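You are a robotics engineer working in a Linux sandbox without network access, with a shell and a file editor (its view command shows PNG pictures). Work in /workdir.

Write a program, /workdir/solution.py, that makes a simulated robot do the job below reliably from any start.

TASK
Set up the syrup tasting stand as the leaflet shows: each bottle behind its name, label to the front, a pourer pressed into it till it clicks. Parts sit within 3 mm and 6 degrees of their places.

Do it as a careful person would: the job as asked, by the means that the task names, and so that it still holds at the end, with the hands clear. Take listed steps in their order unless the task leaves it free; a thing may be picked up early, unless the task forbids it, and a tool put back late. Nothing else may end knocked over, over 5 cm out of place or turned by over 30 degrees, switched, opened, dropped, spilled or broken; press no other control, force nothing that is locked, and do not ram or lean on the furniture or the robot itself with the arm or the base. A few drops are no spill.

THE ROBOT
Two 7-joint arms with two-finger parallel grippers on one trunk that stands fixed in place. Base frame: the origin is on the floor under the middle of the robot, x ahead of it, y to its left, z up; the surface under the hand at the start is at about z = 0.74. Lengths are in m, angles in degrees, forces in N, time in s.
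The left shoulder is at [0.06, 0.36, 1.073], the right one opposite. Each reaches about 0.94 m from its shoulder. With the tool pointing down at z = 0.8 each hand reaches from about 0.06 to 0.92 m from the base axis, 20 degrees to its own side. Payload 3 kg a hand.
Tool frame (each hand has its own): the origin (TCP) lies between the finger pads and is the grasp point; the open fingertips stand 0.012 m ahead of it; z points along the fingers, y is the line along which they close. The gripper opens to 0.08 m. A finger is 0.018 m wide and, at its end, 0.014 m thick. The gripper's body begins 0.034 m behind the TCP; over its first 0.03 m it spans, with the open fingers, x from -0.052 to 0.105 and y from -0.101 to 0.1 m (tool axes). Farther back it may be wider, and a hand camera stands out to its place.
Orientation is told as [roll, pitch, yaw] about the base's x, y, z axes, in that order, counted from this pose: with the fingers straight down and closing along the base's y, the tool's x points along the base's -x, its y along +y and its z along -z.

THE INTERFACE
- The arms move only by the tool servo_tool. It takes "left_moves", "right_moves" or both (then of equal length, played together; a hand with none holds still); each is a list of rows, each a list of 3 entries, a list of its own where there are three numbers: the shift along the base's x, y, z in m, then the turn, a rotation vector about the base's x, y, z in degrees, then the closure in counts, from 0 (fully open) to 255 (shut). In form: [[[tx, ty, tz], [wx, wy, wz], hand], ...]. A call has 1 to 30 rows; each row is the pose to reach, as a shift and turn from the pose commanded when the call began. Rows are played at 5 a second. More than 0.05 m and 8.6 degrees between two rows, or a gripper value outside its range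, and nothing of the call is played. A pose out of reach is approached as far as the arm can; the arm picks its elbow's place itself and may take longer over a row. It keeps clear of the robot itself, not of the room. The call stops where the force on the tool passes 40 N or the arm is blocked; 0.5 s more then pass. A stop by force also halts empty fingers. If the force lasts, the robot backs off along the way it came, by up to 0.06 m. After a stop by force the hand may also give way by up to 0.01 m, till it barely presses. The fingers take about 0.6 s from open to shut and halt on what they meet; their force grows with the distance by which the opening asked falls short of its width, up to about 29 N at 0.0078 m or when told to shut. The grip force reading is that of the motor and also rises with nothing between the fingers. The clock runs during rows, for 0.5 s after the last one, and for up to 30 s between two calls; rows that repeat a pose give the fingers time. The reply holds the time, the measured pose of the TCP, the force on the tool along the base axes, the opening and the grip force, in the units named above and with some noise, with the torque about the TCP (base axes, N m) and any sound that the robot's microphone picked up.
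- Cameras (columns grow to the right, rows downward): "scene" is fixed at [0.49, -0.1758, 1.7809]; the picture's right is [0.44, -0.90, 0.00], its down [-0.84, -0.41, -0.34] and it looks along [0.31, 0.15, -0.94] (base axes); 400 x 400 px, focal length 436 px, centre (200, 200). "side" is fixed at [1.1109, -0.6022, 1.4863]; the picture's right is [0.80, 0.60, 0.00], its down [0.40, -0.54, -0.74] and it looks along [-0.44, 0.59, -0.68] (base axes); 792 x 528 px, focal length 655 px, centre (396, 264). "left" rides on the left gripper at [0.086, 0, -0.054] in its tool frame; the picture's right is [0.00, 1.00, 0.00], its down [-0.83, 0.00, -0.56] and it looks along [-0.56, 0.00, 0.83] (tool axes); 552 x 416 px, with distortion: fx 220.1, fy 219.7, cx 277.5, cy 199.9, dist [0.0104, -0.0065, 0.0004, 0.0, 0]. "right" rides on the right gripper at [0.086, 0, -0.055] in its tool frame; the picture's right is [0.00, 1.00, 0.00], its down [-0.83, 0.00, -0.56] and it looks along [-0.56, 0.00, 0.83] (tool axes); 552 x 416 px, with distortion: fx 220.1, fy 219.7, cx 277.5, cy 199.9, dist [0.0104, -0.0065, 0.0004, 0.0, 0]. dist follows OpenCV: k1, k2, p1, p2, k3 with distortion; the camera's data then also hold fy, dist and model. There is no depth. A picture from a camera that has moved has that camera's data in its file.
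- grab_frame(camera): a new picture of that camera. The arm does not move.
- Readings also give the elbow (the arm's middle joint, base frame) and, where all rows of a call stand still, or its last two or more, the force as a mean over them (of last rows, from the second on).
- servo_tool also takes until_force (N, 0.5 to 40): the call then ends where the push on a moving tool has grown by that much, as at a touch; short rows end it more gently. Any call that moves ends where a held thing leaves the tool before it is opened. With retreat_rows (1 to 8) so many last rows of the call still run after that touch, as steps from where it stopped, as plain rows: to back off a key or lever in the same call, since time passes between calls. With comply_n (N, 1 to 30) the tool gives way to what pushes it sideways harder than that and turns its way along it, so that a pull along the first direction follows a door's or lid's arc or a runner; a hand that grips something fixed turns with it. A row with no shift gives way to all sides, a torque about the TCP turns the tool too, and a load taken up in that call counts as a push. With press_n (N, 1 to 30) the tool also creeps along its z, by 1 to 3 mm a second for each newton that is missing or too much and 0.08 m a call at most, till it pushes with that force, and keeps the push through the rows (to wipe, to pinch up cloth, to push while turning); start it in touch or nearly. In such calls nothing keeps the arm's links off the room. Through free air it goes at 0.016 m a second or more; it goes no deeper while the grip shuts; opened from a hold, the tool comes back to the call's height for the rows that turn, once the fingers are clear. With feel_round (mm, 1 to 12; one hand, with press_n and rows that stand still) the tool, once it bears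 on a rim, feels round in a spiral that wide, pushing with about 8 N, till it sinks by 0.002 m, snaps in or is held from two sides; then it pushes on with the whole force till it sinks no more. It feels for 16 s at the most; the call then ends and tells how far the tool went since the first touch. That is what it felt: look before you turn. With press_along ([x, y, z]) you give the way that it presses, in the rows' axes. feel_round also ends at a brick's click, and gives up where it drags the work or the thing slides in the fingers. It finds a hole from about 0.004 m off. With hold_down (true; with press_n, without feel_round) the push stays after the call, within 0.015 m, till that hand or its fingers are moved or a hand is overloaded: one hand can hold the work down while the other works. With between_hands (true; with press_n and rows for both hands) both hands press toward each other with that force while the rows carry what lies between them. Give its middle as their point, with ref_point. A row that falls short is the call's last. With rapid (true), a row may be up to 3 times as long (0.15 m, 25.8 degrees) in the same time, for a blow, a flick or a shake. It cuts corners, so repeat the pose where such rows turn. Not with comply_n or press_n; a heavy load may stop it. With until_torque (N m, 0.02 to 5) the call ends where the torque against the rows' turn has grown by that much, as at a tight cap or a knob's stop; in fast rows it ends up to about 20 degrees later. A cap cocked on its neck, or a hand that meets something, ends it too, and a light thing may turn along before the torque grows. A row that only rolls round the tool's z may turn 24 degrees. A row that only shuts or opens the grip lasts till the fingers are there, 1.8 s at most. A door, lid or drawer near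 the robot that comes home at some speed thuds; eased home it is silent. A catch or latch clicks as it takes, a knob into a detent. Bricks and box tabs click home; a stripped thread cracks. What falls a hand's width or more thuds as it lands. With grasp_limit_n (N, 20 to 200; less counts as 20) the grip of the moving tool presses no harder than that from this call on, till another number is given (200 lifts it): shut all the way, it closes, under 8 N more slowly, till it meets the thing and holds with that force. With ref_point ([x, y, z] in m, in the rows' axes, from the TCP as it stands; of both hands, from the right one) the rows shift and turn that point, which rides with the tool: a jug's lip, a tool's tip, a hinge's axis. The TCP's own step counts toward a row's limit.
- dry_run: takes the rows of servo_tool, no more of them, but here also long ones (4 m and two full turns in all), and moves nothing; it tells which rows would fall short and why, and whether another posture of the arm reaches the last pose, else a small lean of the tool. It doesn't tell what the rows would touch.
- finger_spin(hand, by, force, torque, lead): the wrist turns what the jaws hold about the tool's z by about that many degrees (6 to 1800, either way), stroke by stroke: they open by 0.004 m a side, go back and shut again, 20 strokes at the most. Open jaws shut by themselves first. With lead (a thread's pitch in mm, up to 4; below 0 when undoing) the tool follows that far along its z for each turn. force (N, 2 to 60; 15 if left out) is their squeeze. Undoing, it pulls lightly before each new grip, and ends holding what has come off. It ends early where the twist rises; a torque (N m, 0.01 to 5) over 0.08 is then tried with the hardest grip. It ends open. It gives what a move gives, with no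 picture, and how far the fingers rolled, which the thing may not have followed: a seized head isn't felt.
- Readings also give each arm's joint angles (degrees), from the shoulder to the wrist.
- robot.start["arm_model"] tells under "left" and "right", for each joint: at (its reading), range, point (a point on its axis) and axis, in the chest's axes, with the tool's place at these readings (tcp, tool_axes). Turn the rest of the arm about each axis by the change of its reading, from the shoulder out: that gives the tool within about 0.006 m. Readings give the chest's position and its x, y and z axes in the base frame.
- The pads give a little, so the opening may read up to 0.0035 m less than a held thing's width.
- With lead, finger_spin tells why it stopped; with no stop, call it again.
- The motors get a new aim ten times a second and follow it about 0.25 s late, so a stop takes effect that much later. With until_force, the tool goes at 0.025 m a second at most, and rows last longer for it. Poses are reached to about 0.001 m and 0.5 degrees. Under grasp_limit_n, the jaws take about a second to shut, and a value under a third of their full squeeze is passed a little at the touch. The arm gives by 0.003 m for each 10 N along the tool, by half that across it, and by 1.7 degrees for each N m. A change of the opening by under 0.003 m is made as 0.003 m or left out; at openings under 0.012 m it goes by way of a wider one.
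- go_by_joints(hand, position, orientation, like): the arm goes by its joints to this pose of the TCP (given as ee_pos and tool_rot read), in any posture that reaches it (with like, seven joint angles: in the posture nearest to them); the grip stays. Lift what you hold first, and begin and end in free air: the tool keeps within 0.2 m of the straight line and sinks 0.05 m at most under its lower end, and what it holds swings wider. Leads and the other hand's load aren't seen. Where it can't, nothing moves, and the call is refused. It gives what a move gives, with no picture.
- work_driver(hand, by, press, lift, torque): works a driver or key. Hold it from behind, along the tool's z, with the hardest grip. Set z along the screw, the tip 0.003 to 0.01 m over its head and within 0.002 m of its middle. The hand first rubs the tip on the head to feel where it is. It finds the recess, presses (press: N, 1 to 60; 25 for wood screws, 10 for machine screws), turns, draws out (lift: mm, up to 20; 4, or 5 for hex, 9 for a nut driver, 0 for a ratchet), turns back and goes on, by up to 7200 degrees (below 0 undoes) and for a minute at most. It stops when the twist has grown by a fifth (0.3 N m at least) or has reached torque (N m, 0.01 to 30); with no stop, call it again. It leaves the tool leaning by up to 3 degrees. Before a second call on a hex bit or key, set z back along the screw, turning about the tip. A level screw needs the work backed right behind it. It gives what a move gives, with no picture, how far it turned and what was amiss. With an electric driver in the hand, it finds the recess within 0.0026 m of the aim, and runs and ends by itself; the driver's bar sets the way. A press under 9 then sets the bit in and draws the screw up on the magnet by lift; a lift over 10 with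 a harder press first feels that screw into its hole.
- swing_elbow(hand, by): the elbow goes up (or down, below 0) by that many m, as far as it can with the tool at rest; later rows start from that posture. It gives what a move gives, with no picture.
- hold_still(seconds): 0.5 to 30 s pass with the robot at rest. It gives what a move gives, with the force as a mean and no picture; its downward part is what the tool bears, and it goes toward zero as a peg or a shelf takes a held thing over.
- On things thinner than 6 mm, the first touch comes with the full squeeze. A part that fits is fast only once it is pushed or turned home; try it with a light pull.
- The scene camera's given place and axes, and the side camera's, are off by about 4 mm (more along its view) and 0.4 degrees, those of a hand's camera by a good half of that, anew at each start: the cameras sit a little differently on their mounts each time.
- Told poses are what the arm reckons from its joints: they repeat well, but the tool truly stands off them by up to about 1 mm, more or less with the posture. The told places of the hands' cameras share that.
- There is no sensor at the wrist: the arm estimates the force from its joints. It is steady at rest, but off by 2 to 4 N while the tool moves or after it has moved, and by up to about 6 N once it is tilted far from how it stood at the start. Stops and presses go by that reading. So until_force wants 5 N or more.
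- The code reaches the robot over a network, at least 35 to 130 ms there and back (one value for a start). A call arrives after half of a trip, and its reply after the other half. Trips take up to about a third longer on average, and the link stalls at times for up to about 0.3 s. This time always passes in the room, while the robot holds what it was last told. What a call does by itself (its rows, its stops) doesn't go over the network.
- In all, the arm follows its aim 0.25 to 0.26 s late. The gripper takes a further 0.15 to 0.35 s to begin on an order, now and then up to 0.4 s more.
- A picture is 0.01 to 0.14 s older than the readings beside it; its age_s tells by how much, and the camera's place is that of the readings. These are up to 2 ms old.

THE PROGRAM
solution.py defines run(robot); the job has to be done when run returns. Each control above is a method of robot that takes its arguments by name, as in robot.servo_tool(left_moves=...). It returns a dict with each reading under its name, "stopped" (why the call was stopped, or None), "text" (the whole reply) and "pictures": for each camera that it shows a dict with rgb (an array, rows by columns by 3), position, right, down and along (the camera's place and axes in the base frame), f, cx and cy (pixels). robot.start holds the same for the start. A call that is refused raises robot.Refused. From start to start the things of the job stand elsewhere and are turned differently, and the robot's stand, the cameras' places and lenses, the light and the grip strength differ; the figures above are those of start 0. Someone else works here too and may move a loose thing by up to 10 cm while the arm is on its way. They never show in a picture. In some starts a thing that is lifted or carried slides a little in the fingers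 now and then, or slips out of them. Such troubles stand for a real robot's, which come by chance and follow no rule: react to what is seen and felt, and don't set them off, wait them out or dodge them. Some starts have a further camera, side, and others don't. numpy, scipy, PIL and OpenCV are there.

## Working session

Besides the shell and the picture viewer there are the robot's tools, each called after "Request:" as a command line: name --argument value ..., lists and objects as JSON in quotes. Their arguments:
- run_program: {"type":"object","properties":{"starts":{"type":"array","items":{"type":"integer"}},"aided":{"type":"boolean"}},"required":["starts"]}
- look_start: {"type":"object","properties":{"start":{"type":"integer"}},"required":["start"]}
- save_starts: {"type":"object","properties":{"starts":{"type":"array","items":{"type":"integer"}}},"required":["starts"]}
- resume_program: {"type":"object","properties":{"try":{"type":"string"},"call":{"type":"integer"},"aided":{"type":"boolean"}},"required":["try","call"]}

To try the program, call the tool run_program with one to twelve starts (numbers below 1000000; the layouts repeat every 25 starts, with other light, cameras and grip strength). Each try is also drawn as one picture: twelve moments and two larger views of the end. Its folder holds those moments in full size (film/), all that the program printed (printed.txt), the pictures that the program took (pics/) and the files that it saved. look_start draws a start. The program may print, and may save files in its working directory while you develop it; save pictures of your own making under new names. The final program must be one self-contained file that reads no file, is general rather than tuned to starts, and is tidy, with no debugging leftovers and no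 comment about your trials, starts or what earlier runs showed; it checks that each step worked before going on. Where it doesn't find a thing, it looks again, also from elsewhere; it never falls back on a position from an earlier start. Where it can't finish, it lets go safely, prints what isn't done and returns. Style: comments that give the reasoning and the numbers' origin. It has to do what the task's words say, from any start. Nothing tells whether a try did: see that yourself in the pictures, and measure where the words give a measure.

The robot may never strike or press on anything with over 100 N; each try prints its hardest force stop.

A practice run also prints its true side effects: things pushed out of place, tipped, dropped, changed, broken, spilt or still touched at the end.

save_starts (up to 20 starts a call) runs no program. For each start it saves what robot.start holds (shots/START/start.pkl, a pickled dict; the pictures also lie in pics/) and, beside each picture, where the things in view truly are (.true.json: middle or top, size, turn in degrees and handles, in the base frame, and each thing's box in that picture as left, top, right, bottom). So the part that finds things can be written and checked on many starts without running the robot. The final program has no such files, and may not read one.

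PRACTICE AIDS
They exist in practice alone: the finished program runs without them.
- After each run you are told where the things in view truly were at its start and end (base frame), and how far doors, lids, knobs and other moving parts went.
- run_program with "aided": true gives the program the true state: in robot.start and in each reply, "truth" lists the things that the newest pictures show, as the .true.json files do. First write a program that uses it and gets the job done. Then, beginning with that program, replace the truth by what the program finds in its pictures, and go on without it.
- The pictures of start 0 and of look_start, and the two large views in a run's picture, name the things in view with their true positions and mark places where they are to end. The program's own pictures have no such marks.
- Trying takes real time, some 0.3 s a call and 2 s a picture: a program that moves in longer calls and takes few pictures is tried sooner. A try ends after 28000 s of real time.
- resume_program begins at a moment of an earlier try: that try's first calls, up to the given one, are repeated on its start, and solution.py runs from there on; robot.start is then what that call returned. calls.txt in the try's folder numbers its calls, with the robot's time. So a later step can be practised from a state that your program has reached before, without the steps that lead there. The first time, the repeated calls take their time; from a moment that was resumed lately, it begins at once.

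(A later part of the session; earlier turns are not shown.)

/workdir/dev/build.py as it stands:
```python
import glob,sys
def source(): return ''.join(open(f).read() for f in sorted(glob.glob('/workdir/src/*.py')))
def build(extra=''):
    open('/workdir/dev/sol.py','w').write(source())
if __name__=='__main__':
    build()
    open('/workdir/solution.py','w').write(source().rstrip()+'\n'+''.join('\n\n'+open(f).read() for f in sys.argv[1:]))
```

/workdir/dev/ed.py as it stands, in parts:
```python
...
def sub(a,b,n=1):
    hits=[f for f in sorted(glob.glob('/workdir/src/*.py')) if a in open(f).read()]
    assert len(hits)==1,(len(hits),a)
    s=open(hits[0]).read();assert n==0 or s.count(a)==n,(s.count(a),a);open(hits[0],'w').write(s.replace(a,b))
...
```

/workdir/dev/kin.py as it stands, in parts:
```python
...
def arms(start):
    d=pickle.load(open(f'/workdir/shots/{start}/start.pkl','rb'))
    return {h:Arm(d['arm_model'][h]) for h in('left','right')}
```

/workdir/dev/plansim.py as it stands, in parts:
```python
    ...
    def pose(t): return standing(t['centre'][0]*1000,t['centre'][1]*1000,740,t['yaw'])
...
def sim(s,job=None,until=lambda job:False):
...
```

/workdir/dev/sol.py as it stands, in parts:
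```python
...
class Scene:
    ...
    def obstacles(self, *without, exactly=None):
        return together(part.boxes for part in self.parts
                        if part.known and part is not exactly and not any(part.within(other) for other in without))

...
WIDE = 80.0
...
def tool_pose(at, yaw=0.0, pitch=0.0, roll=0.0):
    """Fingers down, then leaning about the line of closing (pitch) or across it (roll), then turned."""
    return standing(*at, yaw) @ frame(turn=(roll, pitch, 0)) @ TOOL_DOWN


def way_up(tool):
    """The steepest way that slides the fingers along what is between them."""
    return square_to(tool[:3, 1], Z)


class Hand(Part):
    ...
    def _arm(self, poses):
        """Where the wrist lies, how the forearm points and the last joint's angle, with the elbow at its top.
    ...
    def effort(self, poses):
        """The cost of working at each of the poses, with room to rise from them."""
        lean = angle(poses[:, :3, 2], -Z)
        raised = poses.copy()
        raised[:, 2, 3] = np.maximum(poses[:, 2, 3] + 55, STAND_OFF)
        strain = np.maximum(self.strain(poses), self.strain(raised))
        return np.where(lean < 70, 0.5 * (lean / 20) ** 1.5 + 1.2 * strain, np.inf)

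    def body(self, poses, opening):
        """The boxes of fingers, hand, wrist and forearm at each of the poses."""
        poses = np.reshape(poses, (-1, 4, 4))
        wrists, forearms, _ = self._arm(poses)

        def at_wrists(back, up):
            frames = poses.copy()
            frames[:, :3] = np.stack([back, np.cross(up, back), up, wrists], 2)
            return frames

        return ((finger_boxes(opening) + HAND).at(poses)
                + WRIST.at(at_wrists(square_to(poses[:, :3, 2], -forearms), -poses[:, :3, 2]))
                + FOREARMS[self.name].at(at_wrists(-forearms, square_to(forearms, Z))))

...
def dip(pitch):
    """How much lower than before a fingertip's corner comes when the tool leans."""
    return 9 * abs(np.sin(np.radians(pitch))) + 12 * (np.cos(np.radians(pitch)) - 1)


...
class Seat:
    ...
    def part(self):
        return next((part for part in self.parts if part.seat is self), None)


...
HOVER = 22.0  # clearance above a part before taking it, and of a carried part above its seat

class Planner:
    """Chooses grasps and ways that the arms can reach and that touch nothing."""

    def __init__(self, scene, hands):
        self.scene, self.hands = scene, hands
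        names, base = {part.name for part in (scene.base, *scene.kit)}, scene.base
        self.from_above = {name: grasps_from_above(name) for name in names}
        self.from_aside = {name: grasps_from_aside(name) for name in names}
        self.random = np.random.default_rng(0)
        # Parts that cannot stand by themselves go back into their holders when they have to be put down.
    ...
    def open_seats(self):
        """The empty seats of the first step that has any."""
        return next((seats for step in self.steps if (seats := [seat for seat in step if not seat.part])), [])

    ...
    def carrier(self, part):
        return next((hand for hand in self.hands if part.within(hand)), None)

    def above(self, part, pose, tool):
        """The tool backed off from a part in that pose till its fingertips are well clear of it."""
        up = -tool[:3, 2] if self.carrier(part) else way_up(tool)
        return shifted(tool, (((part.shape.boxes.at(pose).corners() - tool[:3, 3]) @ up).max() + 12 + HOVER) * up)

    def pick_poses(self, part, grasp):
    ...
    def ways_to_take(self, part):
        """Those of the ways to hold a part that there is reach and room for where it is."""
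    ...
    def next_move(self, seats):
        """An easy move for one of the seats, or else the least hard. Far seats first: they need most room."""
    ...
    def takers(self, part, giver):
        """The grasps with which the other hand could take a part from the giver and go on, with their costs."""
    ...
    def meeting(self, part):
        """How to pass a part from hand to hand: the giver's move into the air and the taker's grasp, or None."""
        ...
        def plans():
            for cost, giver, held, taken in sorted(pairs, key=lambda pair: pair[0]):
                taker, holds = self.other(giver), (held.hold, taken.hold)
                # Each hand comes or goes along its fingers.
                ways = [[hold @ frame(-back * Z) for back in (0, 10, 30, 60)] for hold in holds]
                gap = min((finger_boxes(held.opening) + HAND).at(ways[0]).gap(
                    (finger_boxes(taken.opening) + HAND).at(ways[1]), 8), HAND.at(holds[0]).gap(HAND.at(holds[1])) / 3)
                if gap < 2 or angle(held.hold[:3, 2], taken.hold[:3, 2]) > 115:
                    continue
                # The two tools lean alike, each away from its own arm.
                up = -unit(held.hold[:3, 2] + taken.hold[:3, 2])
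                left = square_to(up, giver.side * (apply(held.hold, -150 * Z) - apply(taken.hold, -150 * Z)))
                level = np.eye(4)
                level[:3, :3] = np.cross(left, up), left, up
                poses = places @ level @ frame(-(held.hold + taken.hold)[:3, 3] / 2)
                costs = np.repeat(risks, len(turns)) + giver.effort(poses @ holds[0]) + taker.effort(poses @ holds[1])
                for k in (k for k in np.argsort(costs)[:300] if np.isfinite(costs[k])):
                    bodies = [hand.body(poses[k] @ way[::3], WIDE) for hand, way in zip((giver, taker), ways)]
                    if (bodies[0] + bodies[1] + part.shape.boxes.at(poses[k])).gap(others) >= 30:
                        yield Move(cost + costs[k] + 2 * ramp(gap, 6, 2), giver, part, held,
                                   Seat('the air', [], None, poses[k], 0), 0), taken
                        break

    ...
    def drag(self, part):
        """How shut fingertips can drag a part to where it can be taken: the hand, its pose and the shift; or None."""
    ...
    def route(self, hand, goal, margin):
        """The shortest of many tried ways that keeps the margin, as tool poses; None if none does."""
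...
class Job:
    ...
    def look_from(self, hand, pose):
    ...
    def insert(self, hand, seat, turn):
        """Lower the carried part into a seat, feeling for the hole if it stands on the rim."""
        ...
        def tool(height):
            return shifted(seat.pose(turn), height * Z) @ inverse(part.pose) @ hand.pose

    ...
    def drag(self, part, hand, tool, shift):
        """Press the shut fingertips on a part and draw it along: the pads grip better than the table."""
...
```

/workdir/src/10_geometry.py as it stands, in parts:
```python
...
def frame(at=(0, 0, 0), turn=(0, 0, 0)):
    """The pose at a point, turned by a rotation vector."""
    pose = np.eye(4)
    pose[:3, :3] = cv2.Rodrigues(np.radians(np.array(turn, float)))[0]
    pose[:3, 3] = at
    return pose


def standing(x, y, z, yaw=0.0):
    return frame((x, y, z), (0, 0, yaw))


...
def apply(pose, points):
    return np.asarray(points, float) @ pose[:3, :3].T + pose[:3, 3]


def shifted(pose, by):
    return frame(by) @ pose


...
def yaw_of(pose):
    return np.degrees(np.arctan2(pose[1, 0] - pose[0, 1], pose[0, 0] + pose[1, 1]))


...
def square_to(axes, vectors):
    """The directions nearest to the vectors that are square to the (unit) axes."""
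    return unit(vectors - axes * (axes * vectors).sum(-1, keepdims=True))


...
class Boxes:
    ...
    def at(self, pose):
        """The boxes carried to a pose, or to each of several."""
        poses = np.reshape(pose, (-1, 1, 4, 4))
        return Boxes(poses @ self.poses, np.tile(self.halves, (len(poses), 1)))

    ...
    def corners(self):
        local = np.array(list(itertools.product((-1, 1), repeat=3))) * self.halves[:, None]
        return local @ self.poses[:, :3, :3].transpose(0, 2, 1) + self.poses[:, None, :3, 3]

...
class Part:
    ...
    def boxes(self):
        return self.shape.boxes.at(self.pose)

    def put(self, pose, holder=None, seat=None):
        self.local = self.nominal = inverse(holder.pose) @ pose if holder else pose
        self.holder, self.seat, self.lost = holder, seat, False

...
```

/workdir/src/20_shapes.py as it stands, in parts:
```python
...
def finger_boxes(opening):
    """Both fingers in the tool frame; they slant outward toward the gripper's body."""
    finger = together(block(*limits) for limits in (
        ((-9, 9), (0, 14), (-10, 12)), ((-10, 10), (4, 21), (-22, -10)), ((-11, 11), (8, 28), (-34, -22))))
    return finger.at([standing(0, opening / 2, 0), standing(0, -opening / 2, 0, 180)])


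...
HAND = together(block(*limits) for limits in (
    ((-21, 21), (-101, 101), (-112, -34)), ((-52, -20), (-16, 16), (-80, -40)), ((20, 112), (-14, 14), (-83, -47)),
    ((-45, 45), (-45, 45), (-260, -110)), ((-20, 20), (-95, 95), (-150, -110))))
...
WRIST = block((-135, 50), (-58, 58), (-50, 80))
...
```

```bash
cd /workdir && cat src/70_job.py; cat dev/fallsim.py dev/plansim.py dev/all.sh
```

```text
# ---------------------------------------------------------------- the job


class Job:
    def __init__(self, robot):
        self.scene = Scene()
        self.hands = [Hand(robot, 'left'), Hand(robot, 'right')]
        self.planner = Planner(self.scene, self.hands)
        self.base_spot = None  # where the base was when it was last judged to lie well
        self.unchecked = False  # whether the stand is due for inspection

    # ---- getting about

    def travel(self, hand, goal):
        """Bring a hand to a pose by a free way, the other hand standing aside."""
        other = self.planner.other(hand)
        if goal is not hand.park and not other.parked and not other.load:
            self.travel(other, other.park)
        way = self.planner.route(hand, goal, 20.0) or self.planner.route(hand, goal, 8.0)
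        if not way:
            raise Setback(f'the {hand.name} hand has no free way')
        for pose in way:
            if not hand.go(pose):
                raise Setback(f'the {hand.name} hand was stopped on its way')
            hand.raise_elbow()

    def lookers(self):
        """A hand that carries something does the looking itself, rather than take it off to the side."""
        return [hand for hand in self.hands if hand.load] or self.hands

    def look_from(self, hand, pose):
        if not hand.load:
            hand.asked = WIDE
        self.travel(hand, pose)
        view, other = hand.look(), self.planner.other(hand)
        view.hide(view.blind + hand.carried.at(hand.pose) + self.planner.in_the_way(hand))
        if other.load:
            self.scene.refit_load(other, view, OFFERED, OFFERED)
        return view

    def look_at(self, points, normal, earlier, hands=None, gap=None):
        """A picture of some points, from a place unlike those of the earlier pictures."""
        places = self.planner.vantages(points, normal, hands or self.lookers(), [view.eye for view in earlier], gap)
        for hand, pose in itertools.islice(places, 8):
            if self.planner.route(hand, pose, 8.0):
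                return self.look_from(hand, pose)
        raise Setback('there is no place to look from')

    # ---- finding things

    def sweep(self, hand):
        """Five pictures from well above the tallest part. The turns let the camera's mount be solved for."""
        lift = hand.carried.corners()[..., 2].max(initial=0)
        return [self.look_from(hand, tool_pose((x, y * hand.side, z + lift), yaw * hand.side))
                for x, y, z, yaw in ((660, 480, 1000, -75), (620, 300, 1020, 0), (660, 30, 1000, 68),
                                     (660, 30, 1000, -15), (660, 30, 1000, -105))]

    def survey(self):
        """Look the table over, tie the cameras to the hands, and find everything. Returns the pictures."""
        scene, cameras = self.scene, [hand.camera for hand in self.hands]
        sweeps = [self.sweep(hand) for hand in self.hands]
        views = sweeps[0] + sweeps[1]
        if not scene.find(scene.base, Floorplan(views)):
            raise Setback('the base is nowhere to be seen')
        # The base alone brings the cameras to within a millimetre, near enough to find the pads' edges.
        fit(views, scene.parts, {scene.base: ON_TABLE}, cameras, (8, 6, 4, 3, 2), noise=10)
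        for hand, sweep in zip(self.hands, sweeps):
            for view in sweep[1:4]:
                hand.calibrate(view)
        plan = Floorplan(views)
        for part in scene.parts:
            if part.holder is None:
                scene.find(part, plan)
        found = {part: NUDGED for part in scene.parts if part.holder is None and part.known}
        fit(views, scene.parts, found, cameras, (2, 2), noise=5)
        scene.front_edge = plan.front_edge()
        return views

    def review(self):
        """Look the table over again for things that are no longer where they were. Returns the pictures."""
        views = [view for hand in self.lookers() for view in self.sweep(hand)]
        for view in views:
            self.scene.watch(view)
        return views

    def find_near(self, part, views):
        """Find a thing in at least three close pictures of where it is thought to be."""
        scene, count = self.scene, len(views)
        low, high = part.boxes.limits() + np.outer((-1, 1), (60, 60, 0)) * part.lost
        points = np.array([(x, y, high[2] + 3) for x, y in itertools.product(*np.linspace(low[:2], high[:2], 3).T)])

        def close():
            return [view for view in views if norm(view.eye - points[4]) < 300 + norm(high - low) / 2
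                    and view.sees(points, scene.obstacles(part)).mean() > 0.7]

        while len(close()) < 3 and len(views) < count + 4:
            views.append(self.look_at(points, Z, views))
            scene.watch(views[-1])
        return part.known and len(views) == count or scene.find(part, Floorplan(views))

    def search(self, part, views):
        """Look for a lost thing near where it was, then all over the table, and closely where it turns up."""
        if part.local is None or not self.find_near(part, views):
            views += self.review()
            if not self.scene.find(part, Floorplan(views)):
                return False
        return part is self.scene.leaflet or self.find_near(part, views)

    def find_lost(self, views=()):
        """Find whatever is missing, and which way round it is."""
        scene, views = self.scene, list(views)
        for _ in range(3):
            for part in [part for part in scene.parts if part.lost]:
                if self.search(part, views):
                    continue
                if any(other.within(part) for other in (scene.base, *scene.kit)):
                    raise Setback(f'the {part.name} is nowhere to be seen')
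                scene.parts.remove(part)
            for part in scene.kit:
                # A bottle or post that lies is read once it has been picked up.
                if part in scene.unread and part.known and not part.holder and (
                        part is scene.sign or part.stands or part in scene.posts and lean_of(part.pose) < 20):
                    self.read(part, views)
            if all(part.known for part in scene.parts):
                return
        raise Setback('things keep moving')

    def read(self, part, views):
        """Look at a part till it is clear which of its twin poses it has, and turn its frame to the likeliest."""
        scene, telltale, carrier = self.scene, part.shape.telltale, self.planner.carrier(part)
        votes, tries, extra = scene.votes(part, views), np.zeros(len(telltale.twins)), []
        faces = [max((part.pose @ twin @ side for side in telltale.sides), key=lambda face: face[:3, 1] @ (X - 2 * Z))
                 for twin in telltale.twins]
        # Faces toward the robot are the easiest to see, and a post's lower end cannot be seen through at all.
        ease = np.array([-np.inf if telltale.gap and face[2, 2] < -0.3 else 0.1 * face[0, 1] for face in faces])

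        def clear():
            # Either one twin's telltale shows, or it is plainly missing in all the others.
            second, best = np.sort(votes)[-2:]
            return best >= 0 and best - second > 0.9

        while part.known and not clear() and (votes + ease).max() > -0.8:
            if len(extra) == 6:
                part.lost = not carrier
                raise Setback(f'it does not show which way round the {part.name} is')
            k = (votes + ease - 0.6 * tries).argmax()
            tries[k] += 1
            extra.append(self.look_at(apply(faces[k], telltale.points), -faces[k][:3, 1], extra,
                                      carrier and [self.planner.other(carrier)], faces[k] if telltale.gap else None))
            scene.watch(extra[-1])
            votes += scene.votes(part, extra[-1:])
        if part.known:
            part.put(part.pose @ telltale.twins[votes.argmax()], part.holder)
            scene.unread -= {part} if clear() else set()

    def inspect(self):
        """Look at the stand from two sides, or from four if something seems amiss."""
        scene, views, faults = self.scene, [], []
        top = max(part.boxes.limits()[1, 2] for part in scene.members(scene.base)) - TABLE
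        points = apply(scene.base.pose, list(itertools.product((-150, 0, 150), (-70, 40), (28, top + 4))))
        while len(views) < 2 or faults and len(views) < 4:
            views.append(self.look_at(points, unit(Z - scene.base.pose[:3, 1]), views))
            scene.watch(views[-1], scene.base)
            if scene.base.lost:
                return
            faults = scene.faults(views)
        self.unchecked = False
        for part in faults:
            part.put(part.pose)
            part.lost = True
        if faults:
            raise Setback(f'the {faults[0].name} does not sit as it should')

    # ---- handling

    def take(self, hand, part, grasp):
        """Close the fingers on a part, after a look from above the bottles' height and one from close by."""
        scene = self.scene
        high = self.planner.pick_poses(part, grasp)[1]
        goal = shifted(high, max(0, STAND_OFF - high[2, 3]) * Z)
        for _ in range(4):
            scene.watch(self.look_from(hand, goal), part)
            if any(other.lost for other in scene.parts):
                raise Setback('something has been moved')
            low, goal = self.planner.pick_poses(part, grasp)
            # The fingers are wide open for a look; where that leaves no room, the look from above has to do.
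            if norm((goal - hand.pose)[:3, 3]) < 8 or not self.planner.route(hand, goal, 8.0):
                break
        hand.grip(grasp.opening)
        hand.go(goal, step=10, until_force=TOUCH)
        if hand.go(low, step=5, until_force=TOUCH) and grasp.flush:
            hand.go(low @ frame(4.5 * Z), step=1.5, until_force=TOUCH)
        if norm((hand.pose - low)[:3, 3]) < (6 if grasp.flush else 2.5):
            if grasp.flush:
                hand.ease_off()
            hand.grip(0)
            if abs(hand.opening - grasp.width) < 2.5:
                # The pads centre the part and square it up; along them it stays where it stood.
                off = inverse(hand.pose) @ low
                off = frame(off[:3, 3] * (1, 0, 1), rotation_vector(off) * Y)
                hand.carry(part, hand.pose @ off @ inverse(grasp.hold))
                hand.grasp = grasp
                return goal
            hand.grip(grasp.opening)
        hand.go(goal, step=10)
        grasp.cost += 1
        if not self.planner.carrier(part):
            # It may have been pushed, or knocked out of its holder.
            part.put(part.pose)
            part.lost = True
        raise Setback(f'the fingers did not get hold of the {part.name}')

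    def release(self, hand, part, opening):
        """Open the fingers and draw them up."""
        hand.load = None
        hand.grip(opening)
        hand.go(self.planner.above(part, part.pose, hand.aim), step=12)

    def slide_base(self):
        """Slide the base to where the arms reach all of it, if that helps. True if anything was done."""
        scene, planner, base = self.scene, self.planner, self.scene.base
        way, blockers = planner.base_way() or ((), ())
        for part in blockers:
            move = planner.set_aside(part, base.shape.boxes.at(way))
            if not move:
                raise Setback(f'there is no room to set the {part.name} aside')
            self.fill(move)
        for hand, grasp, poses in planner.handles(way):
            self.take(hand, base, grasp)
            hand.load = None
            base.put(flat(base.pose))
            hold, count = inverse(base.pose) @ hand.pose, 0
            # The arm is springy: aiming 3 higher takes 10 N, the base's weight, off the table.
            hand.go(shifted(hand.aim, 3 * Z))
            # If friction turns the base between the pads, it prises them apart: time for a new grip.
            while count < len(poses) and hand.opening < grasp.width + 1.2 and hand.go(
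                    shifted(poses[count] @ hold, 3 * Z), step=6, turn=3, until_force=15):
                count += 1
            hand.go(shifted(hand.aim, -3 * Z))
            base.put(flat(hand.pose @ inverse(hold)))
            self.release(hand, base, grasp.opening)
            base.lost = True
            self.find_lost()
            if base.shape.apart(base.pose, poses[-1]) > 15:
                grasp.cost += 1
                raise Setback('the base did not slide all the way')
        return bool(way)

    def measure(self, hand, holder=None):
        """Find the carried part in the fingers and, in the same picture, the holder that it is to go into."""
        view = hand.look()
        self.scene.refit_load(hand, view, FIRM, SLID)
        self.scene.watch(view, holder)

    def insert(self, hand, seat, turn):
        """Lower the carried part into a seat, feeling for the hole if it stands on the rim."""
        part = hand.load

        def tool(height):
            return shifted(seat.pose(turn), height * Z) @ inverse(part.pose) @ hand.pose

        def above():
            return (part.pose - seat.pose(turn))[2, 3]

        for _ in range(6):
            self.travel(hand, tool(seat.depth + HOVER))
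            self.measure(hand, seat.holder)
            if any(other.lost for other in self.scene.parts):
                self.find_lost()
                if not (seat.holder and self.planner.best_move(part, seat)):
                    raise Setback(f'the way to the place of the {part.name} has changed')
                continue
            if norm((tool(seat.depth + HOVER) - hand.pose)[:3, 3]) > 8:
                continue
            if hand.go(tool(seat.depth + 4), step=5, until_force=TOUCH):
                # Slowly past the rim: a stop takes effect a quarter of a second late.
                hand.go(tool(-5), step=1.7, until_force=TOUCH)
            if seat.holder and above() > 0.3 * seat.depth:
                # A post's foot sticks on the rim while its top is led round, so it is only pressed.
                on_rim = above() > seat.depth - 4 and part.name != 'post'
                hand.press(12, **({'feel_round': 3} if on_rim else {}))
            if above() < (0.4 * seat.depth if seat.holder else 8):
                return
            hand.ease_off()
            hand.go(shifted(hand.pose, (seat.depth + HOVER - above()) * Z), step=8)
        raise Setback(f'the {part.name} does not go into its place')

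    def fill(self, move):
        """Bring a part to its seat."""
        hand, part, seat = move.hand, move.part, move.seat
        if not hand.load:
            hand.go(self.take(hand, part, move.grasp), step=8)
        hand.clicked = False
        self.insert(hand, seat, move.turn)
        if part in self.scene.pourers and seat.parts:
            # It takes 25 N at most.
            for _ in range(3):
                if not hand.clicked:
                    hand.press(30)
            if not hand.clicked and (part.pose - seat.pose(move.turn))[2, 3] > 0.5:
                raise Setback('the pourer does not click')
        hand.ease_off()
        part.put(seat.pose(move.turn), seat.holder, seat if seat.parts else None)
        self.release(hand, part, move.grasp.opening)
        if not seat.holder:
            # Nothing has guided it, so see how it has come to stand.
            part.lost = True
            self.find_lost()

    def hand_over(self, move, grasp):
        """Pass a part to the other hand, which takes it with a grasp that suits its seat."""
        scene, planner, giver, part = self.scene, self.planner, move.hand, move.part
        if not giver.load:
            giver.go(self.take(giver, part, move.grasp), step=8)
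        self.travel(giver, move.seat.pose() @ inverse(part.pose) @ giver.pose)
        if part in scene.unread and part in scene.posts:
            pose = part.pose
            self.read(part, [])
            # If it is another way round than was thought, the hands have to meet in another way.
            if part in scene.unread or norm(rotation_vector(inverse(pose) @ part.pose)) > 45:
                return
        self.take(planner.other(giver), part, grasp)
        self.release(giver, part, move.grasp.opening)
        self.travel(giver, giver.park)
        if part not in scene.unread and (move := planner.put_right(part)):
            self.fill(move)

    def drag(self, part, hand, tool, shift):
        """Press the shut fingertips on a part and draw it along: the pads grip better than the table."""
        self.travel(hand, shifted(tool, 50 * Z))
        hand.grip(0)
        hand.go(shifted(tool, -10 * Z), step=4, until_force=TOUCH)
        start = hand.aim
        hand.play([shifted(start, share * shift) for share in np.linspace(0, 1, 22)], press_n=8, press_along=[0, 0, -1])
        part.put(shifted(part.pose, (hand.pose - start)[:3, 3] * (1, 1, 0)))
        part.lost = True
        hand.go(shifted(hand.pose, 50 * Z), step=8)

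    def rescue(self, part):
        """Bring a part that has fallen, or is still in the fingers after a setback, a step nearer to its seat."""
        scene, planner = self.scene, self.planner
        ways = [planner.put_right, planner.put_away]
        if hand := planner.carrier(part):
            self.measure(hand)
            hand.go(shifted(hand.aim, 40 * Z), step=8)
            # The hold may be what went wrong, so it is better taken anew.
            ways.reverse()
        if part in scene.unread:
            ways = [planner.put_away] * (part in scene.bottles)
        self.unchecked = True
        if move := next(filter(None, (way(part) for way in ways)), None):
            self.fill(move)
        elif meeting := planner.meeting(part):
            self.hand_over(*meeting)
        elif move := planner.lay_aside(part) or not hand and planner.make_room(part):
            self.fill(move)
        elif not hand and (stroke := planner.drag(part)):
            self.drag(part, *stroke)
        else:
            part.lost = not hand
            raise Setback(f'nothing can be done with the {part.name}')

    def advance(self, seats):
        """Do the next thing toward filling the open seats of a step."""
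        scene, planner = self.scene, self.planner
        move = planner.next_move(seats)
        # The grid goes in before the base is slid, if it can: that clears the front of the table.
        judged = self.base_spot is not None and scene.base.shape.apart(self.base_spot, scene.base.pose) < 20
        if not judged and not (move and move.part is scene.grid):
            moved = self.slide_base()
            self.base_spot = scene.base.pose if scene.grid.seat or not moved else None
            if moved:
                return
        if not move or move.cost > AWKWARD:
            detours = (planner.detour(part, seat) for seat in seats for part in seat.parts if part in scene.loose())
            move = next(filter(None, detours), move)
        if move:
            self.fill(move)
            self.unchecked = all(seat.part for seat in seats)
        elif not self.slide_base():
            raise Setback(f'there is no way to put {seats[0].name}')

    def step(self):
        """Do whatever is most pressing. False once nothing is left to do."""
        scene = self.scene
        self.find_lost(self.survey() if scene.front_edge is None else ())
        # Of fallen parts, the uppermost may lie on the others.
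        if parts := ([hand.load for hand in self.hands if hand.load]
                     or sorted(scene.astray(), key=lambda part: -part.boxes.limits()[:, 2].sum())):
            self.rescue(parts[0])
        elif self.unchecked:
            self.inspect()
        elif seats := self.planner.open_seats():
            self.advance(seats)
        else:
            return False
        return True

    def finish(self):
        """Set down anything that is still in the fingers right where it is, and take the hands away."""
        for hand in self.hands:
            with contextlib.suppress(Setback):
                if hand.load:
                    part = hand.load
                    hand.go(shifted(hand.aim, (TABLE - hand.aim[2, 3]) * Z), step=5, until_force=TOUCH)
                    hand.ease_off()
                    part.put(part.pose)
                    self.release(hand, part, min(hand.opening + 14, WIDE))
            with contextlib.suppress(Setback):
                self.travel(hand, hand.park)


def run(robot):
    job, setbacks = Job(robot), 0
    # Without mishaps the job takes about 25 steps. Six setbacks in a row mean that it is stuck.
    for _ in range(120):
        try:
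            if setbacks == 6 or not job.step():
                break
            setbacks = 0
        except (Setback, robot.Refused) as setback:
            print(f'Setback: {setback}.')
            setbacks += 1
            # If no cause shows, something may have changed unseen.
            if all(part.known for part in job.scene.parts) and not any(hand.load for hand in job.hands):
                with contextlib.suppress(Setback):
                    job.review()
    job.finish()
    missing = [seat.name for step in job.planner.steps for seat in step if not seat.part]
    print('Not done: ' + ', '.join(missing) + '.' if missing else 'The stand is set up.')
"""fallsim.py kind trials start..."""
import sys;sys.path.insert(0,'/workdir/dev')
from plansim import *
import plansim,io
kind,N=sys.argv[1],int(sys.argv[2])
for s in map(int,sys.argv[3:]):
    rng=np.random.default_rng(s);k=dict(grid=0,bottle=rng.integers(1,6),pourer=rng.integers(6,11),post=rng.integers(11,13),sign=13)[kind]
    with contextlib.redirect_stdout(io.StringIO()):
        job=sim(s,until=lambda j:sum(b.seat is not None for b in j.scene.kit)>=k)
    S,P=job.scene,job.planner;m=P.next_move(P.open_seats())
    if not m: continue
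    for trial in range(N):
        with P.imagining():
            b=m.part;a,z=b.pose[:2,3],m.seat.pose()[:2,3]
            for _ in range(2000):
                xy=a+(z-a)*np.clip(rng.uniform(-1.3,1.2),0,1)+rng.normal(0,45,2)
                under=[q for q in S.parts if 'wood'==q.shape.colour and q.boxes.grown(-4).contain(np.array([[*xy,750]]))[0]]
                turn=frame(turn=-90*X)@standing(0,0,0,rng.uniform(0,360) if kind=='pourer' else 0) if kind!='grid' else frame(turn=rng.choice([90,180])*X)
                rest=b.shape.lying(turn) if kind!='pourer' else frame((0,-25,10.8))@turn
                pose=standing(*xy,under[0].boxes.limits()[1,2] if under else TABLE,rng.uniform(0,360))@rest
                if b.shape.boxes.at(pose).gap(S.obstacles(b,exactly=under[0] if under else None))>0.2 and xy[0]>545:break
            b.put(pose);print(f'  {under[0].name if under else "table"}({xy[0]:.0f},{xy[1]:.0f},{yaw_of(pose):.0f}) gap {b.boxes.gap(S.obstacles(b,exactly=under[0] if under else None)):.0f}',end=' ')
            if kind=='post': S.unread={b};TRUE.update(acc=np.eye(4),frame=b.shape.telltale.twins[rng.integers(4)][:3,:3])
            for h in job.hands:h.aim=h.local=h.park;h.load=None
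            sim(s,job,until=lambda j:b.seat or b.stands)
            S.unread=set()
import sys;sys.path.insert(0,'/workdir/dev')
from pt import *
import geo,types
LEAF={0:(930,274,-86),2:(945,253,-104),4:(996,406,-90),8:(915,280,-98),11:(1011,253,-102),13:(975,298,-74),1:(933,370,-84),3:(975,292,-92),6:(939,427,-100),9:(930,334,-84),12:(978,361,-80),16:(963,274,-84)}
def make(s):
    robot=types.SimpleNamespace(start=geo.start(s));job=Job(robot);S=job.scene;T=geo.truth(s)
    def of(n): return [t for t in T if n in t['name']]
    def pose(t): return standing(t['centre'][0]*1000,t['centre'][1]*1000,740,t['yaw'])
    S.base.put(pose(of('base')[0]));S.grid.put(pose(of('grid')[0]))
    for b in S.bottles:b.put(pose(of(b.name.split()[0])[0]))
    P=of('syrup');c=np.mean([t['centre'] for t in P],0);S.pourer_block.put(pose(dict(centre=c,yaw=P[0]['yaw']))@frame((0,5,0)))
    P=of('sign post');S.post_block.put(pose(dict(centre=np.mean([t['centre'] for t in P],0),yaw=P[0]['yaw'])))
    S.rest.put(pose(of('tasting sign')[0]))
    if s in LEAF: S.leaflet.put(standing(*LEAF[s][:2],740,LEAF[s][2]))
    else: S.leaflet.put(S.rest.pose@frame((-50,85,0)))
    S.unread=set();S.front_edge=531.
    for h in job.hands:h.aim=h.local=h.park
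    return job
LOG=[];PATHS=[]
def _play(self,poses,**k):
    assert not poses or np.isfinite(self.strain(poses[-1])[0]) or LOG.append('STRAIN') or 1
    if self.load: self.top=max(getattr(self,'top',0),max(self.load.shape.boxes.at(p@inverse(self.pose)@self.load.pose).limits()[0,2] for p in poses))
    self.aim=self.local=poses[-1]
    if not self.load:self.opening=self.asked if self.asked else self.want
    self.clicked=True;return True
Hand.play=_play;Hand.raise_elbow=lambda s:None;Hand.look=lambda s:types.SimpleNamespace(hide=lambda b:None,blind=Boxes(),eye=(s.pose@s.mount)[:3,3])
Scene.watch=lambda *a:None;Scene.faults=lambda *a:[];Job.measure=lambda *a:None;Job.review=lambda s:[];Scene.refit_load=lambda *a:None
TRUE={}
def _votes(self,part,views):
    v=np.zeros(len(part.shape.telltale.twins))
    for k,tw in enumerate(part.shape.telltale.twins):
        for side,view in itertools.product(part.shape.telltale.sides,views):
            face=part.pose@tw@side;sight=view.eye-apply(face,part.shape.telltale.points).mean(0);a,b,_=unit(sight)@face[:3,:3]
            R=(TRUE['frame'].T@(TRUE['acc']@tw)[:3,:3])
            v[k]+=ramp(-b,.45,.55)*ramp(abs(a),.12,.07)*(1 if R[2,2]>.9 and abs(R[0,0])>.9 else -1)
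    return v
Scene.votes=_votes
_read=Job.read
def read(self,part,views):
    p=part.pose;LOG.append('READ');_read(self,part,views);TRUE['acc']=TRUE['acc']@inverse(p)@part.pose
Job.read=read
_ho=Job.hand_over
def ho(self,m,g):
    LOG.append(f'PASS{m.hand.name[0].upper()}{m.cost:.1f}w{m.grasp.width:.0f}p{angle(m.grasp.hold[:3,2],g.hold[:3,2]):.0f}@{m.seat.pose()[:3,3].round().astype(int)}');_ho(self,m,g)
Job.hand_over=ho
_dr=Job.drag
def dr(self,part,h,tool,shift):
    h.want=0;LOG.append(f'DRAG{shift.round()}p{lean_of(tool@TOOL_DOWN):.0f}');_dr(self,part,h,tool,shift);l=part.shape.lying(part.pose)
    part.local=standing(*part.boxes.limits().mean(0)[:2],TABLE,yaw_of(part.pose@inverse(l)))@l
Job.drag=dr
def _fl(self,views=()):
    for p in self.scene.parts:
        if p.lost:
            low,high=p.boxes.limits();self.look_at(np.array([(x,y,high[2]+3) for x in (low[0]-60,high[0]+60) for y in (low[1]-60,high[1]+60)]),Z,[]);p.lost=False
Job.find_lost=_fl
_take=Job.take
def take(self,h,p,g):
    h.want=g.width
    if p is self.scene.base: LOG.append(f'BASE({p.pose[0,3]:.0f},{p.pose[1,3]:.0f},{yaw_of(p.pose):.0f})[{h.name[0]}{g.width:.0f}:{g.cost:.1f}]')
    return _take(self,h,p,g)
Job.take=take
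_fill=Job.fill
def fill(self,m):
    h,p,g,seat=m.hand,m.part,m.grasp,m.seat;h.top=0
    LOG.append(('' if seat.holder else 'PARK-' if seat.local[2,2]>.9 else 'LAY-')+f'{p.name[:3]}{h.name[0].upper()}{m.cost:.1f}'+('n' if g.width==20.8 else 'c' if g.width==20.5 else '')+(f'p{lean_of(g.hold@TOOL_DOWN):.0f}' if lean_of(g.hold@TOOL_DOWN)>25 else ''))
    _fill(self,m)
    if h.top>740+150 and p.name!='sign':LOG[-1]+=f'^{h.top-740:.0f}'
Job.fill=fill
_tr=Job.travel
def travel(self,h,goal):
    try:_tr(self,h,goal)
    except Setback:
        ob=lambda p,S=self.scene:[(q.name[:7],round((h.body(p,h.opening if h.load else WIDE)+h.carried.at(p)).gap(q.boxes))) for q in S.parts if not q.within(h) and (h.body(p,h.opening if h.load else WIDE)+h.carried.at(p)).gap(q.boxes)<20]
        LOG.append(f'[{bool(h.load)} {h.coordinates(h.aim).round()} {ob(h.aim)} > {h.coordinates(goal).round()} {ob(goal)} s{h.strain(goal)} o{h.body(goal,h.opening if h.load else WIDE).gap(self.planner.in_the_way(h)):.0f}]');raise
Job.travel=travel
_la=Job.look_at
def la(self,pts,n,e,hands=None,gap=None):
    try: return _la(self,pts,n,e,hands,gap)
    except Setback:
        V=list(self.planner.vantages(pts,n,hands or self.lookers(),[v.eye for v in e],gap));LOG.append(f'[{len(V)} places {[(h.name,h.coordinates(h.aim).round(),h.coordinates(p).round()) for h,p in V[:2]]}]');raise
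Job.look_at=la
def sim(s,job=None,until=lambda job:False):
    job=job or make(s);t0=time.time();LOG.clear();n=0
    for _ in range(40):
        try:
            if until(job) or not job.step():break
        except Setback as e:
            LOG.append(f'!{e}!');n+=1
            if n>0:LOG.append('FAIL');break
    B=job.scene.base.pose
    print(s,f'{time.time()-t0:.0f}s',' '.join(LOG),f'({B[0,3]:.0f},{B[1,3]:.0f},{yaw_of(B):.0f})',flush=True);return job
if __name__=='__main__':
    for s in map(int,sys.argv[1:]): sim(s)
cd /workdir; export OMP_NUM_THREADS=1 OPENBLAS_NUM_THREADS=1
(python3 dev/plansim.py 0 2 4 6 8 10 12 14 16 18 20 22 24 > /tmp/p0.txt 2>&1 & sleep 2; python3 dev/plansim.py 1 3 5 7 9 11 13 15 17 19 21 23 > /tmp/p1.txt 2>&1; wait); sort -n /tmp/p0.txt /tmp/p1.txt | sed -E 's/ ?(lem|ros|min|gra|car)L0\.[0-9]//g; s/ (pou|pos)[RL]0\.[0-9]//g'
```

```bash
cd /workdir && cat dev/ed.py && cat > /tmp/e.py <<'EOF'
import sys;sys.path.insert(0,'/workdir/dev')
from ed import *
sub('''    def body(self, poses, opening):
        """The boxes of fingers, hand, wrist and forearm at each of the poses."""
        poses = np.reshape(poses, (-1, 4, 4))
        wrists, forearms, _ = self._arm(poses)
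''','''    def body(self, poses, opening):
        """The boxes of fingers, hand, wrist and forearm at each of the poses."""
        return (finger_boxes(opening) + HAND).at(poses) + self.forearm(poses)

    def forearm(self, poses):
        poses = np.reshape(poses, (-1, 4, 4))
        wrists, forearms, _ = self._arm(poses)
''')
sub('''        return ((finger_boxes(opening) + HAND).at(poses)
                + WRIST.at(at_wrists(square_to(poses[:, :3, 2], -forearms), -poses[:, :3, 2]))
''','''        return (WRIST.at(at_wrists(square_to(poses[:, :3, 2], -forearms), -poses[:, :3, 2]))
''')
sub('''        up = -tool[:3, 2] if self.carrier(part) else way_up(tool)
        return shifted(tool, (((part.shape.boxes.at(pose).corners() - tool[:3, 3]) @ up).max() + 12 + HOVER) * up)
''','''        return backed_off(tool, part.shape.boxes.at(pose), -tool[:3, 2] if self.carrier(part) else way_up(tool))
''')
sub('''        """The tool backed off from a part in that pose till its fingertips are well clear of it."""
''','''        """The tool backed off from a part in that pose: along the fingers if it is in the air, else upward."""
''')
sub('''class Planner:
''','''def backed_off(tool, boxes, way):
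    """The tool, moved that way till its fingertips are well clear of the boxes."""
    return shifted(tool, (((boxes.corners() - tool[:3, 3]) @ way).max() + 12 + HOVER) * way)


class Planner:
''')
sub('''                # Each hand comes or goes along its fingers.
                ways = [[hold @ frame(-back * Z) for back in (0, 10, 30, 60)] for hold in holds]
                gap = min((finger_boxes(held.opening) + HAND).at(ways[0]).gap(
                    (finger_boxes(taken.opening) + HAND).at(ways[1]), 8), HAND.at(holds[0]).gap(HAND.at(holds[1])) / 3)
''','''                # Each hand comes or goes along its fingers, and is wide open at the far end.
                ways = [[hold + share * (backed_off(hold, part.shape.boxes, -hold[:3, 2]) - hold)
                         for share in (0, 0.2, 0.5, 1)] for hold in holds]
                tools = [(finger_boxes(grasp.opening) + HAND).at(way) + finger_boxes(WIDE).at(way[-1])
                         for grasp, way in zip((held, taken), ways)]
                gap = min(tools[0].gap(tools[1], 8), HAND.at(holds[0]).gap(HAND.at(holds[1])) / 3)
''')
sub('''                    bodies = [hand.body(poses[k] @ way[::3], WIDE) for hand, way in zip((giver, taker), ways)]
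                    if (bodies[0] + bodies[1] + part.shape.boxes.at(poses[k])).gap(others) >= 30:
''','''                    arms = [hand.forearm(poses[k] @ way[::3]) for hand, way in zip((giver, taker), ways)]
                    bodies = [arm + tool.at(poses[k]) for arm, tool in zip(arms, tools)]
                    if min((bodies[0] + bodies[1] + part.shape.boxes.at(poses[k])).gap(others),
                           arms[0].gap(bodies[1]), arms[1].gap(bodies[0])) >= 30:
''')
sub('''    def travel(self, hand, goal):
        """Bring a hand to a pose by a free way, the other hand standing aside."""
        other = self.planner.other(hand)
        if goal is not hand.park and not other.parked and not other.load:
            self.travel(other, other.park)
''','''    def make_way(self, hand):
        """Have the other hand stand aside, unless it carries something."""
        other = self.planner.other(hand)
        if not other.parked and not other.load:
            self.travel(other, other.park)

    def travel(self, hand, goal):
        """Bring a hand to a pose by a free way."""
        if goal is not hand.park:
            self.make_way(hand)
''')
sub('''            if self.planner.route(hand, pose, 8.0):
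                return self.look_from(hand, pose)
''','''            self.make_way(hand)
            if self.planner.route(hand, pose, 8.0):
                return self.look_from(hand, pose)
''')
EOF
python3 /tmp/e.py && python3 dev/build.py && export OMP_NUM_THREADS=1 OPENBLAS_NUM_THREADS=1 && (timeout 500 python3 dev/fallsim.py pourer 5 2 3 5 > /tmp/f0.txt 2>&1 & timeout 500 python3 dev/fallsim.py post 4 1 6 > /tmp/f1.txt 2>&1; wait); cat /tmp/f0.txt /tmp/f1.txt | cut -c1-420
```

```text
import glob
def sub(a,b,n=1):
    hits=[f for f in sorted(glob.glob('/workdir/src/*.py')) if a in open(f).read()]
    assert len(hits)==1,(len(hits),a)
    s=open(hits[0]).read();assert n==0 or s.count(a)==n,(s.count(a),a);open(hits[0],'w').write(s.replace(a,b))
def cut(a,b,new):
    """replace from a up to (not including) b"""
    hits=[f for f in sorted(glob.glob('/workdir/src/*.py')) if a in open(f).read()]
    assert len(hits)==1,(len(hits),a)
    s=open(hits[0]).read();assert s.count(a)==1,a;i=s.index(a);j=s.index(b,i+1) if b else len(s);open(hits[0],'w').write(s[:i]+new+s[j:])
  table(575,-383,-144) gap 4 2 5s !nothing can be done with the pourer! FAIL (633,-139,-98)
  table(548,-332,31) gap 15 2 3s PASSR10.1w20p90@[700 180 871] pouL0.0^210 (633,-139,-98)
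  base(699,-98,-156) gap 15 2 80s PARK-minR0.9^196 LAY-pouR5.1p90 LAY-pouR2.5cp90^159 LAY-pouR2.7cp90^159 LAY-pouR2.7cp90^159 LAY-pouR2.8cp90^159 LAY-pouR2.7cp90^159 LAY-pouR2.6cp90^179 LAY-pouR2.5cp90^159 LAY-pouR2.7cp90^159 LAY-pouR2.6cp90^159 LAY-pouR2.6cp90^159 LAY-pouR2.6cp90^159 LAY-pouR2.6cp90^159 LAY-pouR2.5cp90^159 LAY-pouR2.6cp90^159 LAY-pouR2.7cp90^159 LAY-pouR2.8cp90^159 LAY-pouR2.5cp90^159 LAY-pouR2.5cp9
  base(687,-89,110) gap 8 2 16s !nothing can be done with the pourer! FAIL (633,-139,-98)
  pourer block(628,-362,97) gap 12 2 5s LAY-pouR4.3p90 PASSR8.1w20p90@[699 180 872] pouL0.0^224 (633,-139,-98)
  pourer block(689,-219,-135) gap 5 3 11s DRAG[45. 78.  0.]p0 PASSR7.9w20p90@[639 280 872] pouL0.0^158 (612,-15,-91)
  base(666,-57,-59) gap 14 3 28s PARK-graL1.1 PARK-minL1.3 PARK-carR1.0 PARK-rosL1.3 PASSL12.4w20p90@[700  20 931] pouR0.3^226 rosL0.0 minL0.0 graL0.0 carR0.0 pouR0.0 (612,-15,-91)
  pourer block(707,-325,-152) gap 1 3 8s DRAG[ 16. -89.   0.]p0 PASSR9.2w20p90@[639 280 872] pouL0.0 (612,-15,-91)
  base(619,-166,93) gap 2 3 16s PARK-carR1.1 PARK-graL1.1 PASSL10.9w20p90@[699 -80 932] pouR0.3^222 graL0.0 carR0.0 pouR0.0 (612,-15,-91)
  base(652,-81,-110) gap 3 3 10s PARK-graL1.1 PASSL12.0w20p90@[700 -80 931] pouR0.3^220 graL0.0 pouR0.0 (612,-15,-91)
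  base(661,-198,-41) gap 3 5 2s PASSR10.6w20p100@[642 289 863] pouL0.5^160 (628,-57,-95)
  pourer block(614,-319,47) gap 30 5 2s PASSR9.2w20p100@[780 -11 923] pouL0.5^181 (628,-57,-95)
  pourer block(638,-322,89) gap 30 5 2s PASSR8.7w20p90@[700 180 931] pouL0.2^185 (628,-57,-95)
  pourer block(640,-322,5) gap 30 5 2s PASSR9.1w20p90@[700 180 931] pouL0.2^187 (628,-57,-95)
  pourer block(617,-284,-25) gap 30 5 2s PASSR8.2w20p90@[699 180 932] pouL0.2^185 (628,-57,-95)
  table(799,-301,152) gap 22 1 5s PASSR7.7w18p100@[771  22 852] READ PASSR7.3w18p80@[599 210 831] READ posL0.2^201 (673,25,-80)
  table(761,69,10) gap 17 1 11s DRAG[38. 32.  0.]p0 PASSL9.4w18p110@[771 186 866] READ PASSL7.7w18p70@[766 394 960] READ [0 places []] !there is no place to look from! FAIL (673,25,-80)
  post block(860,-355,73) gap 30 1 9s PASSR7.2w18p65@[623 252 801] READ PASSR7.9w18p95@[651 185 869] posL0.8^202 (673,25,-80)
  post block(858,-354,175) gap 30 1 5s DRAG[-69. -58.   0.]p25 PASSR6.8w18p80@[599 210 831] READ posL0.2^221 (673,25,-80)
  post block(779,-154,119) gap 29 6 3s PASSR7.3w18p100@[771  22 852] READ PASSR8.8w18p100@[771  22 852] posL0.2^161 (643,73,-77)
  post block(794,-160,-166) gap 16 6 8s PASSR6.7w18p80@[ 756 -278  871] READ PASSR8.5w18p100@[ 711 -197  871] READ posL0.2^243 (643,73,-77)
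  table(633,270,-62) gap 3 6 8s PASSL8.2w18p70@[ 657 -106  899] READ PASSL11.1w18p100@[ 711 -145  897] posR0.5^190 posR1.7^225 (643,73,-77)
  table(686,273,-81) gap 17 6 11s PASSL7.0w18p70@[826 294 900] READ PASSL8.7w18p90@[737  81 868] posR0.9^160 (643,73,-77)
```

```bash
cd /workdir && cat > /tmp/d.py <<'EOF'
import sys;sys.path.insert(0,'/workdir/dev')
from plansim import *
import io,pickle
s=2;rng=np.random.default_rng(s);k=dict(grid=0,bottle=rng.integers(1,6),pourer=rng.integers(6,11),post=rng.integers(11,13),sign=13)['pourer']
with contextlib.redirect_stdout(io.StringIO()):
    job=sim(s,until=lambda j:sum(b.seat is not None for b in j.scene.kit)>=k)
S,P=job.scene,job.planner;m=P.next_move(P.open_seats());b=m.part
for h in job.hands:h.aim=h.local=h.park;h.load=None
print(k,[(p.name[:6],p.pose[:3,3].round()) for p in S.parts])
for roll in range(0,360,30):
    b.put(standing(600,200,740,30)@frame((0,-25,10.8))@frame(turn=-90*X)@standing(0,0,0,roll))
    t=time.time();w=P.ways_to_take(b);mt=P.meeting(b)
    print(roll,{h.name:len(g) for h,g in w.items()},[len(P.takers(b,h)) for h in job.hands],mt and (round(mt[0].cost,1),mt[0].hand.name,mt[0].seat.pose()[:3,3].round()),round(time.time()-t,1))
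EOF
OMP_NUM_THREADS=1 python3 /tmp/d.py
```

```text
7 [('base', array([ 633., -139.,  740.])), ('pourer', array([ 633., -412.,  740.])), ('post b', array([ 851., -379.,  740.])), ('sign r', array([823., 136., 740.])), ('leafle', array([945., 253., 740.])), ('drip g', array([ 590., -133.,  761.])), ('lemon ', array([655., -29., 753.])), ('rose b', array([647., -84., 753.])), ('mint b', array([ 639., -140.,  753.])), ('grape ', array([ 631., -195.,  753.])), ('carame', array([ 623., -251.,  753.])), ('pourer', array([655., -29., 836.])), ('pourer', array([ 610., -403.,  748.])), ('pourer', array([ 593., -445.,  748.])), ('pourer', array([ 665., -401.,  748.])), ('pourer', array([ 648., -443.,  748.])), ('post', array([ 843., -345.,  746.])), ('post', array([ 860., -413.,  746.])), ('sign', array([823., 136., 745.]))]
0 {'left': 34, 'right': 24} [20, 18] (np.float64(7.3), 'right', array([699., 180., 872.])) 4.2
30 {'left': 25, 'right': 11} [20, 18] (np.float64(7.4), 'right', array([699., 180., 872.])) 3.8
60 {'left': 9, 'right': 7} [20, 18] (np.float64(8.0), 'right', array([659., 172., 880.])) 3.1
90 {'left': 16, 'right': 12} [20, 18] (np.float64(7.9), 'right', array([699., 180., 872.])) 4.4
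120 {'left': 9, 'right': 7} [20, 18] (np.float64(7.8), 'right', array([660., 178., 870.])) 4.3
150 {'left': 9, 'right': 7} [20, 18] (np.float64(7.4), 'right', array([699., 180., 872.])) 3.3
180 {'left': 16, 'right': 12} [20, 18] (np.float64(7.3), 'right', array([699., 180., 872.])) 3.2
210 {'left': 9, 'right': 7} [20, 18] (np.float64(7.4), 'right', array([699., 180., 872.])) 3.1
240 {'left': 9, 'right': 7} [20, 18] (np.float64(7.8), 'right', array([642., 178., 870.])) 3.4
270 {'left': 16, 'right': 12} [20, 18] (np.float64(7.9), 'right', array([699., 180., 872.])) 4.5
300 {'left': 13, 'right': 11} [20, 18] (np.float64(7.9), 'right', array([699., 180., 872.])) 4.5
330 {'left': 27, 'right': 19} [20, 18] (np.float64(7.4), 'right', array([699., 180., 872.])) 4.7
```

```bash
cd /workdir && cat > /tmp/d.py <<'EOF'
import sys;sys.path.insert(0,'/workdir/dev')
from plansim import *
import io,pickle
s=2;rng=np.random.default_rng(s);k=dict(grid=0,bottle=rng.integers(1,6),pourer=rng.integers(6,11),post=rng.integers(11,13),sign=13)['pourer']
with contextlib.redirect_stdout(io.StringIO()):
    job=sim(s,until=lambda j:sum(b.seat is not None for b in j.scene.kit)>=k)
S,P=job.scene,job.planner;m=P.next_move(P.open_seats());part=m.part;self=P
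for h in job.hands:h.aim=h.local=h.park;h.load=None
for x,y,z,yaw in ((575,-383,740,-144),(687,-89,766,110)):
  for roll in range(0,360,90):
    part.put(standing(x,y,z,yaw)@frame((0,0,0))@frame((0,-25,10.8))@frame(turn=-90*X)@standing(0,0,0,roll))
    part.put(standing(x,y,z,yaw-yaw_of(part.pose)+yaw)@frame((0,-25,10.8))@frame(turn=-90*X)@standing(0,0,0,roll)) if 0 else 0
    scene, bulk = self.scene, part.shape.boxes.halves.prod(1).argmax()
    others, pose, half = scene.obstacles(part), part.boxes.poses[bulk], part.boxes.halves[bulk]
    tools = [(abs(share) + pitch / 60, tool_pose(
        apply(pose, share * (half - half.min()) * (half == half.max())) + (half.min() + 12 + dip(pitch)) * Z, yaw, pitch))
        for share, yaw, pitch in itertools.product((0, -0.5, 0.5, -0.9, 0.9), range(0, 360, 20), (0, 25, 45))]
    tools=np.array([t for _,t in tools])
    ok=[[np.isfinite(h.effort(t[None]))[0] and h.body(t,0).gap(others)>=2 for t in tools[:54]] for h in job.hands]
    print(x,y,roll,half,round(part.boxes.gap(others)),np.sum(ok,1),{h.name:len(g) for h,g in P.ways_to_take(part).items()},(lambda d:d and (d[0].name,d[2].round()))(P.drag(part)))
EOF
OMP_NUM_THREADS=1 python3 /tmp/d.py
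```

```text
575 -383 0 [10.8  10.8   6.25] -9 [ 0 12] {'right': 2} None
575 -383 90 [10.8  10.8   6.25] -8 [ 0 12] {'right': 2} None
575 -383 180 [10.8  10.8   6.25] -11 [ 0 12] {'right': 2} None
575 -383 270 [10.8  10.8   6.25] -12 [ 0 12] {'right': 2} None
687 -89 0 [10.8  10.8   6.25] -10 [0 2] {} None
687 -89 90 [10.8  10.8   6.25] -14 [0 2] {} None
687 -89 180 [10.8  10.8   6.25] -10 [0 2] {} None
687 -89 270 [10.8  10.8   6.25] -5 [0 2] {} None
```

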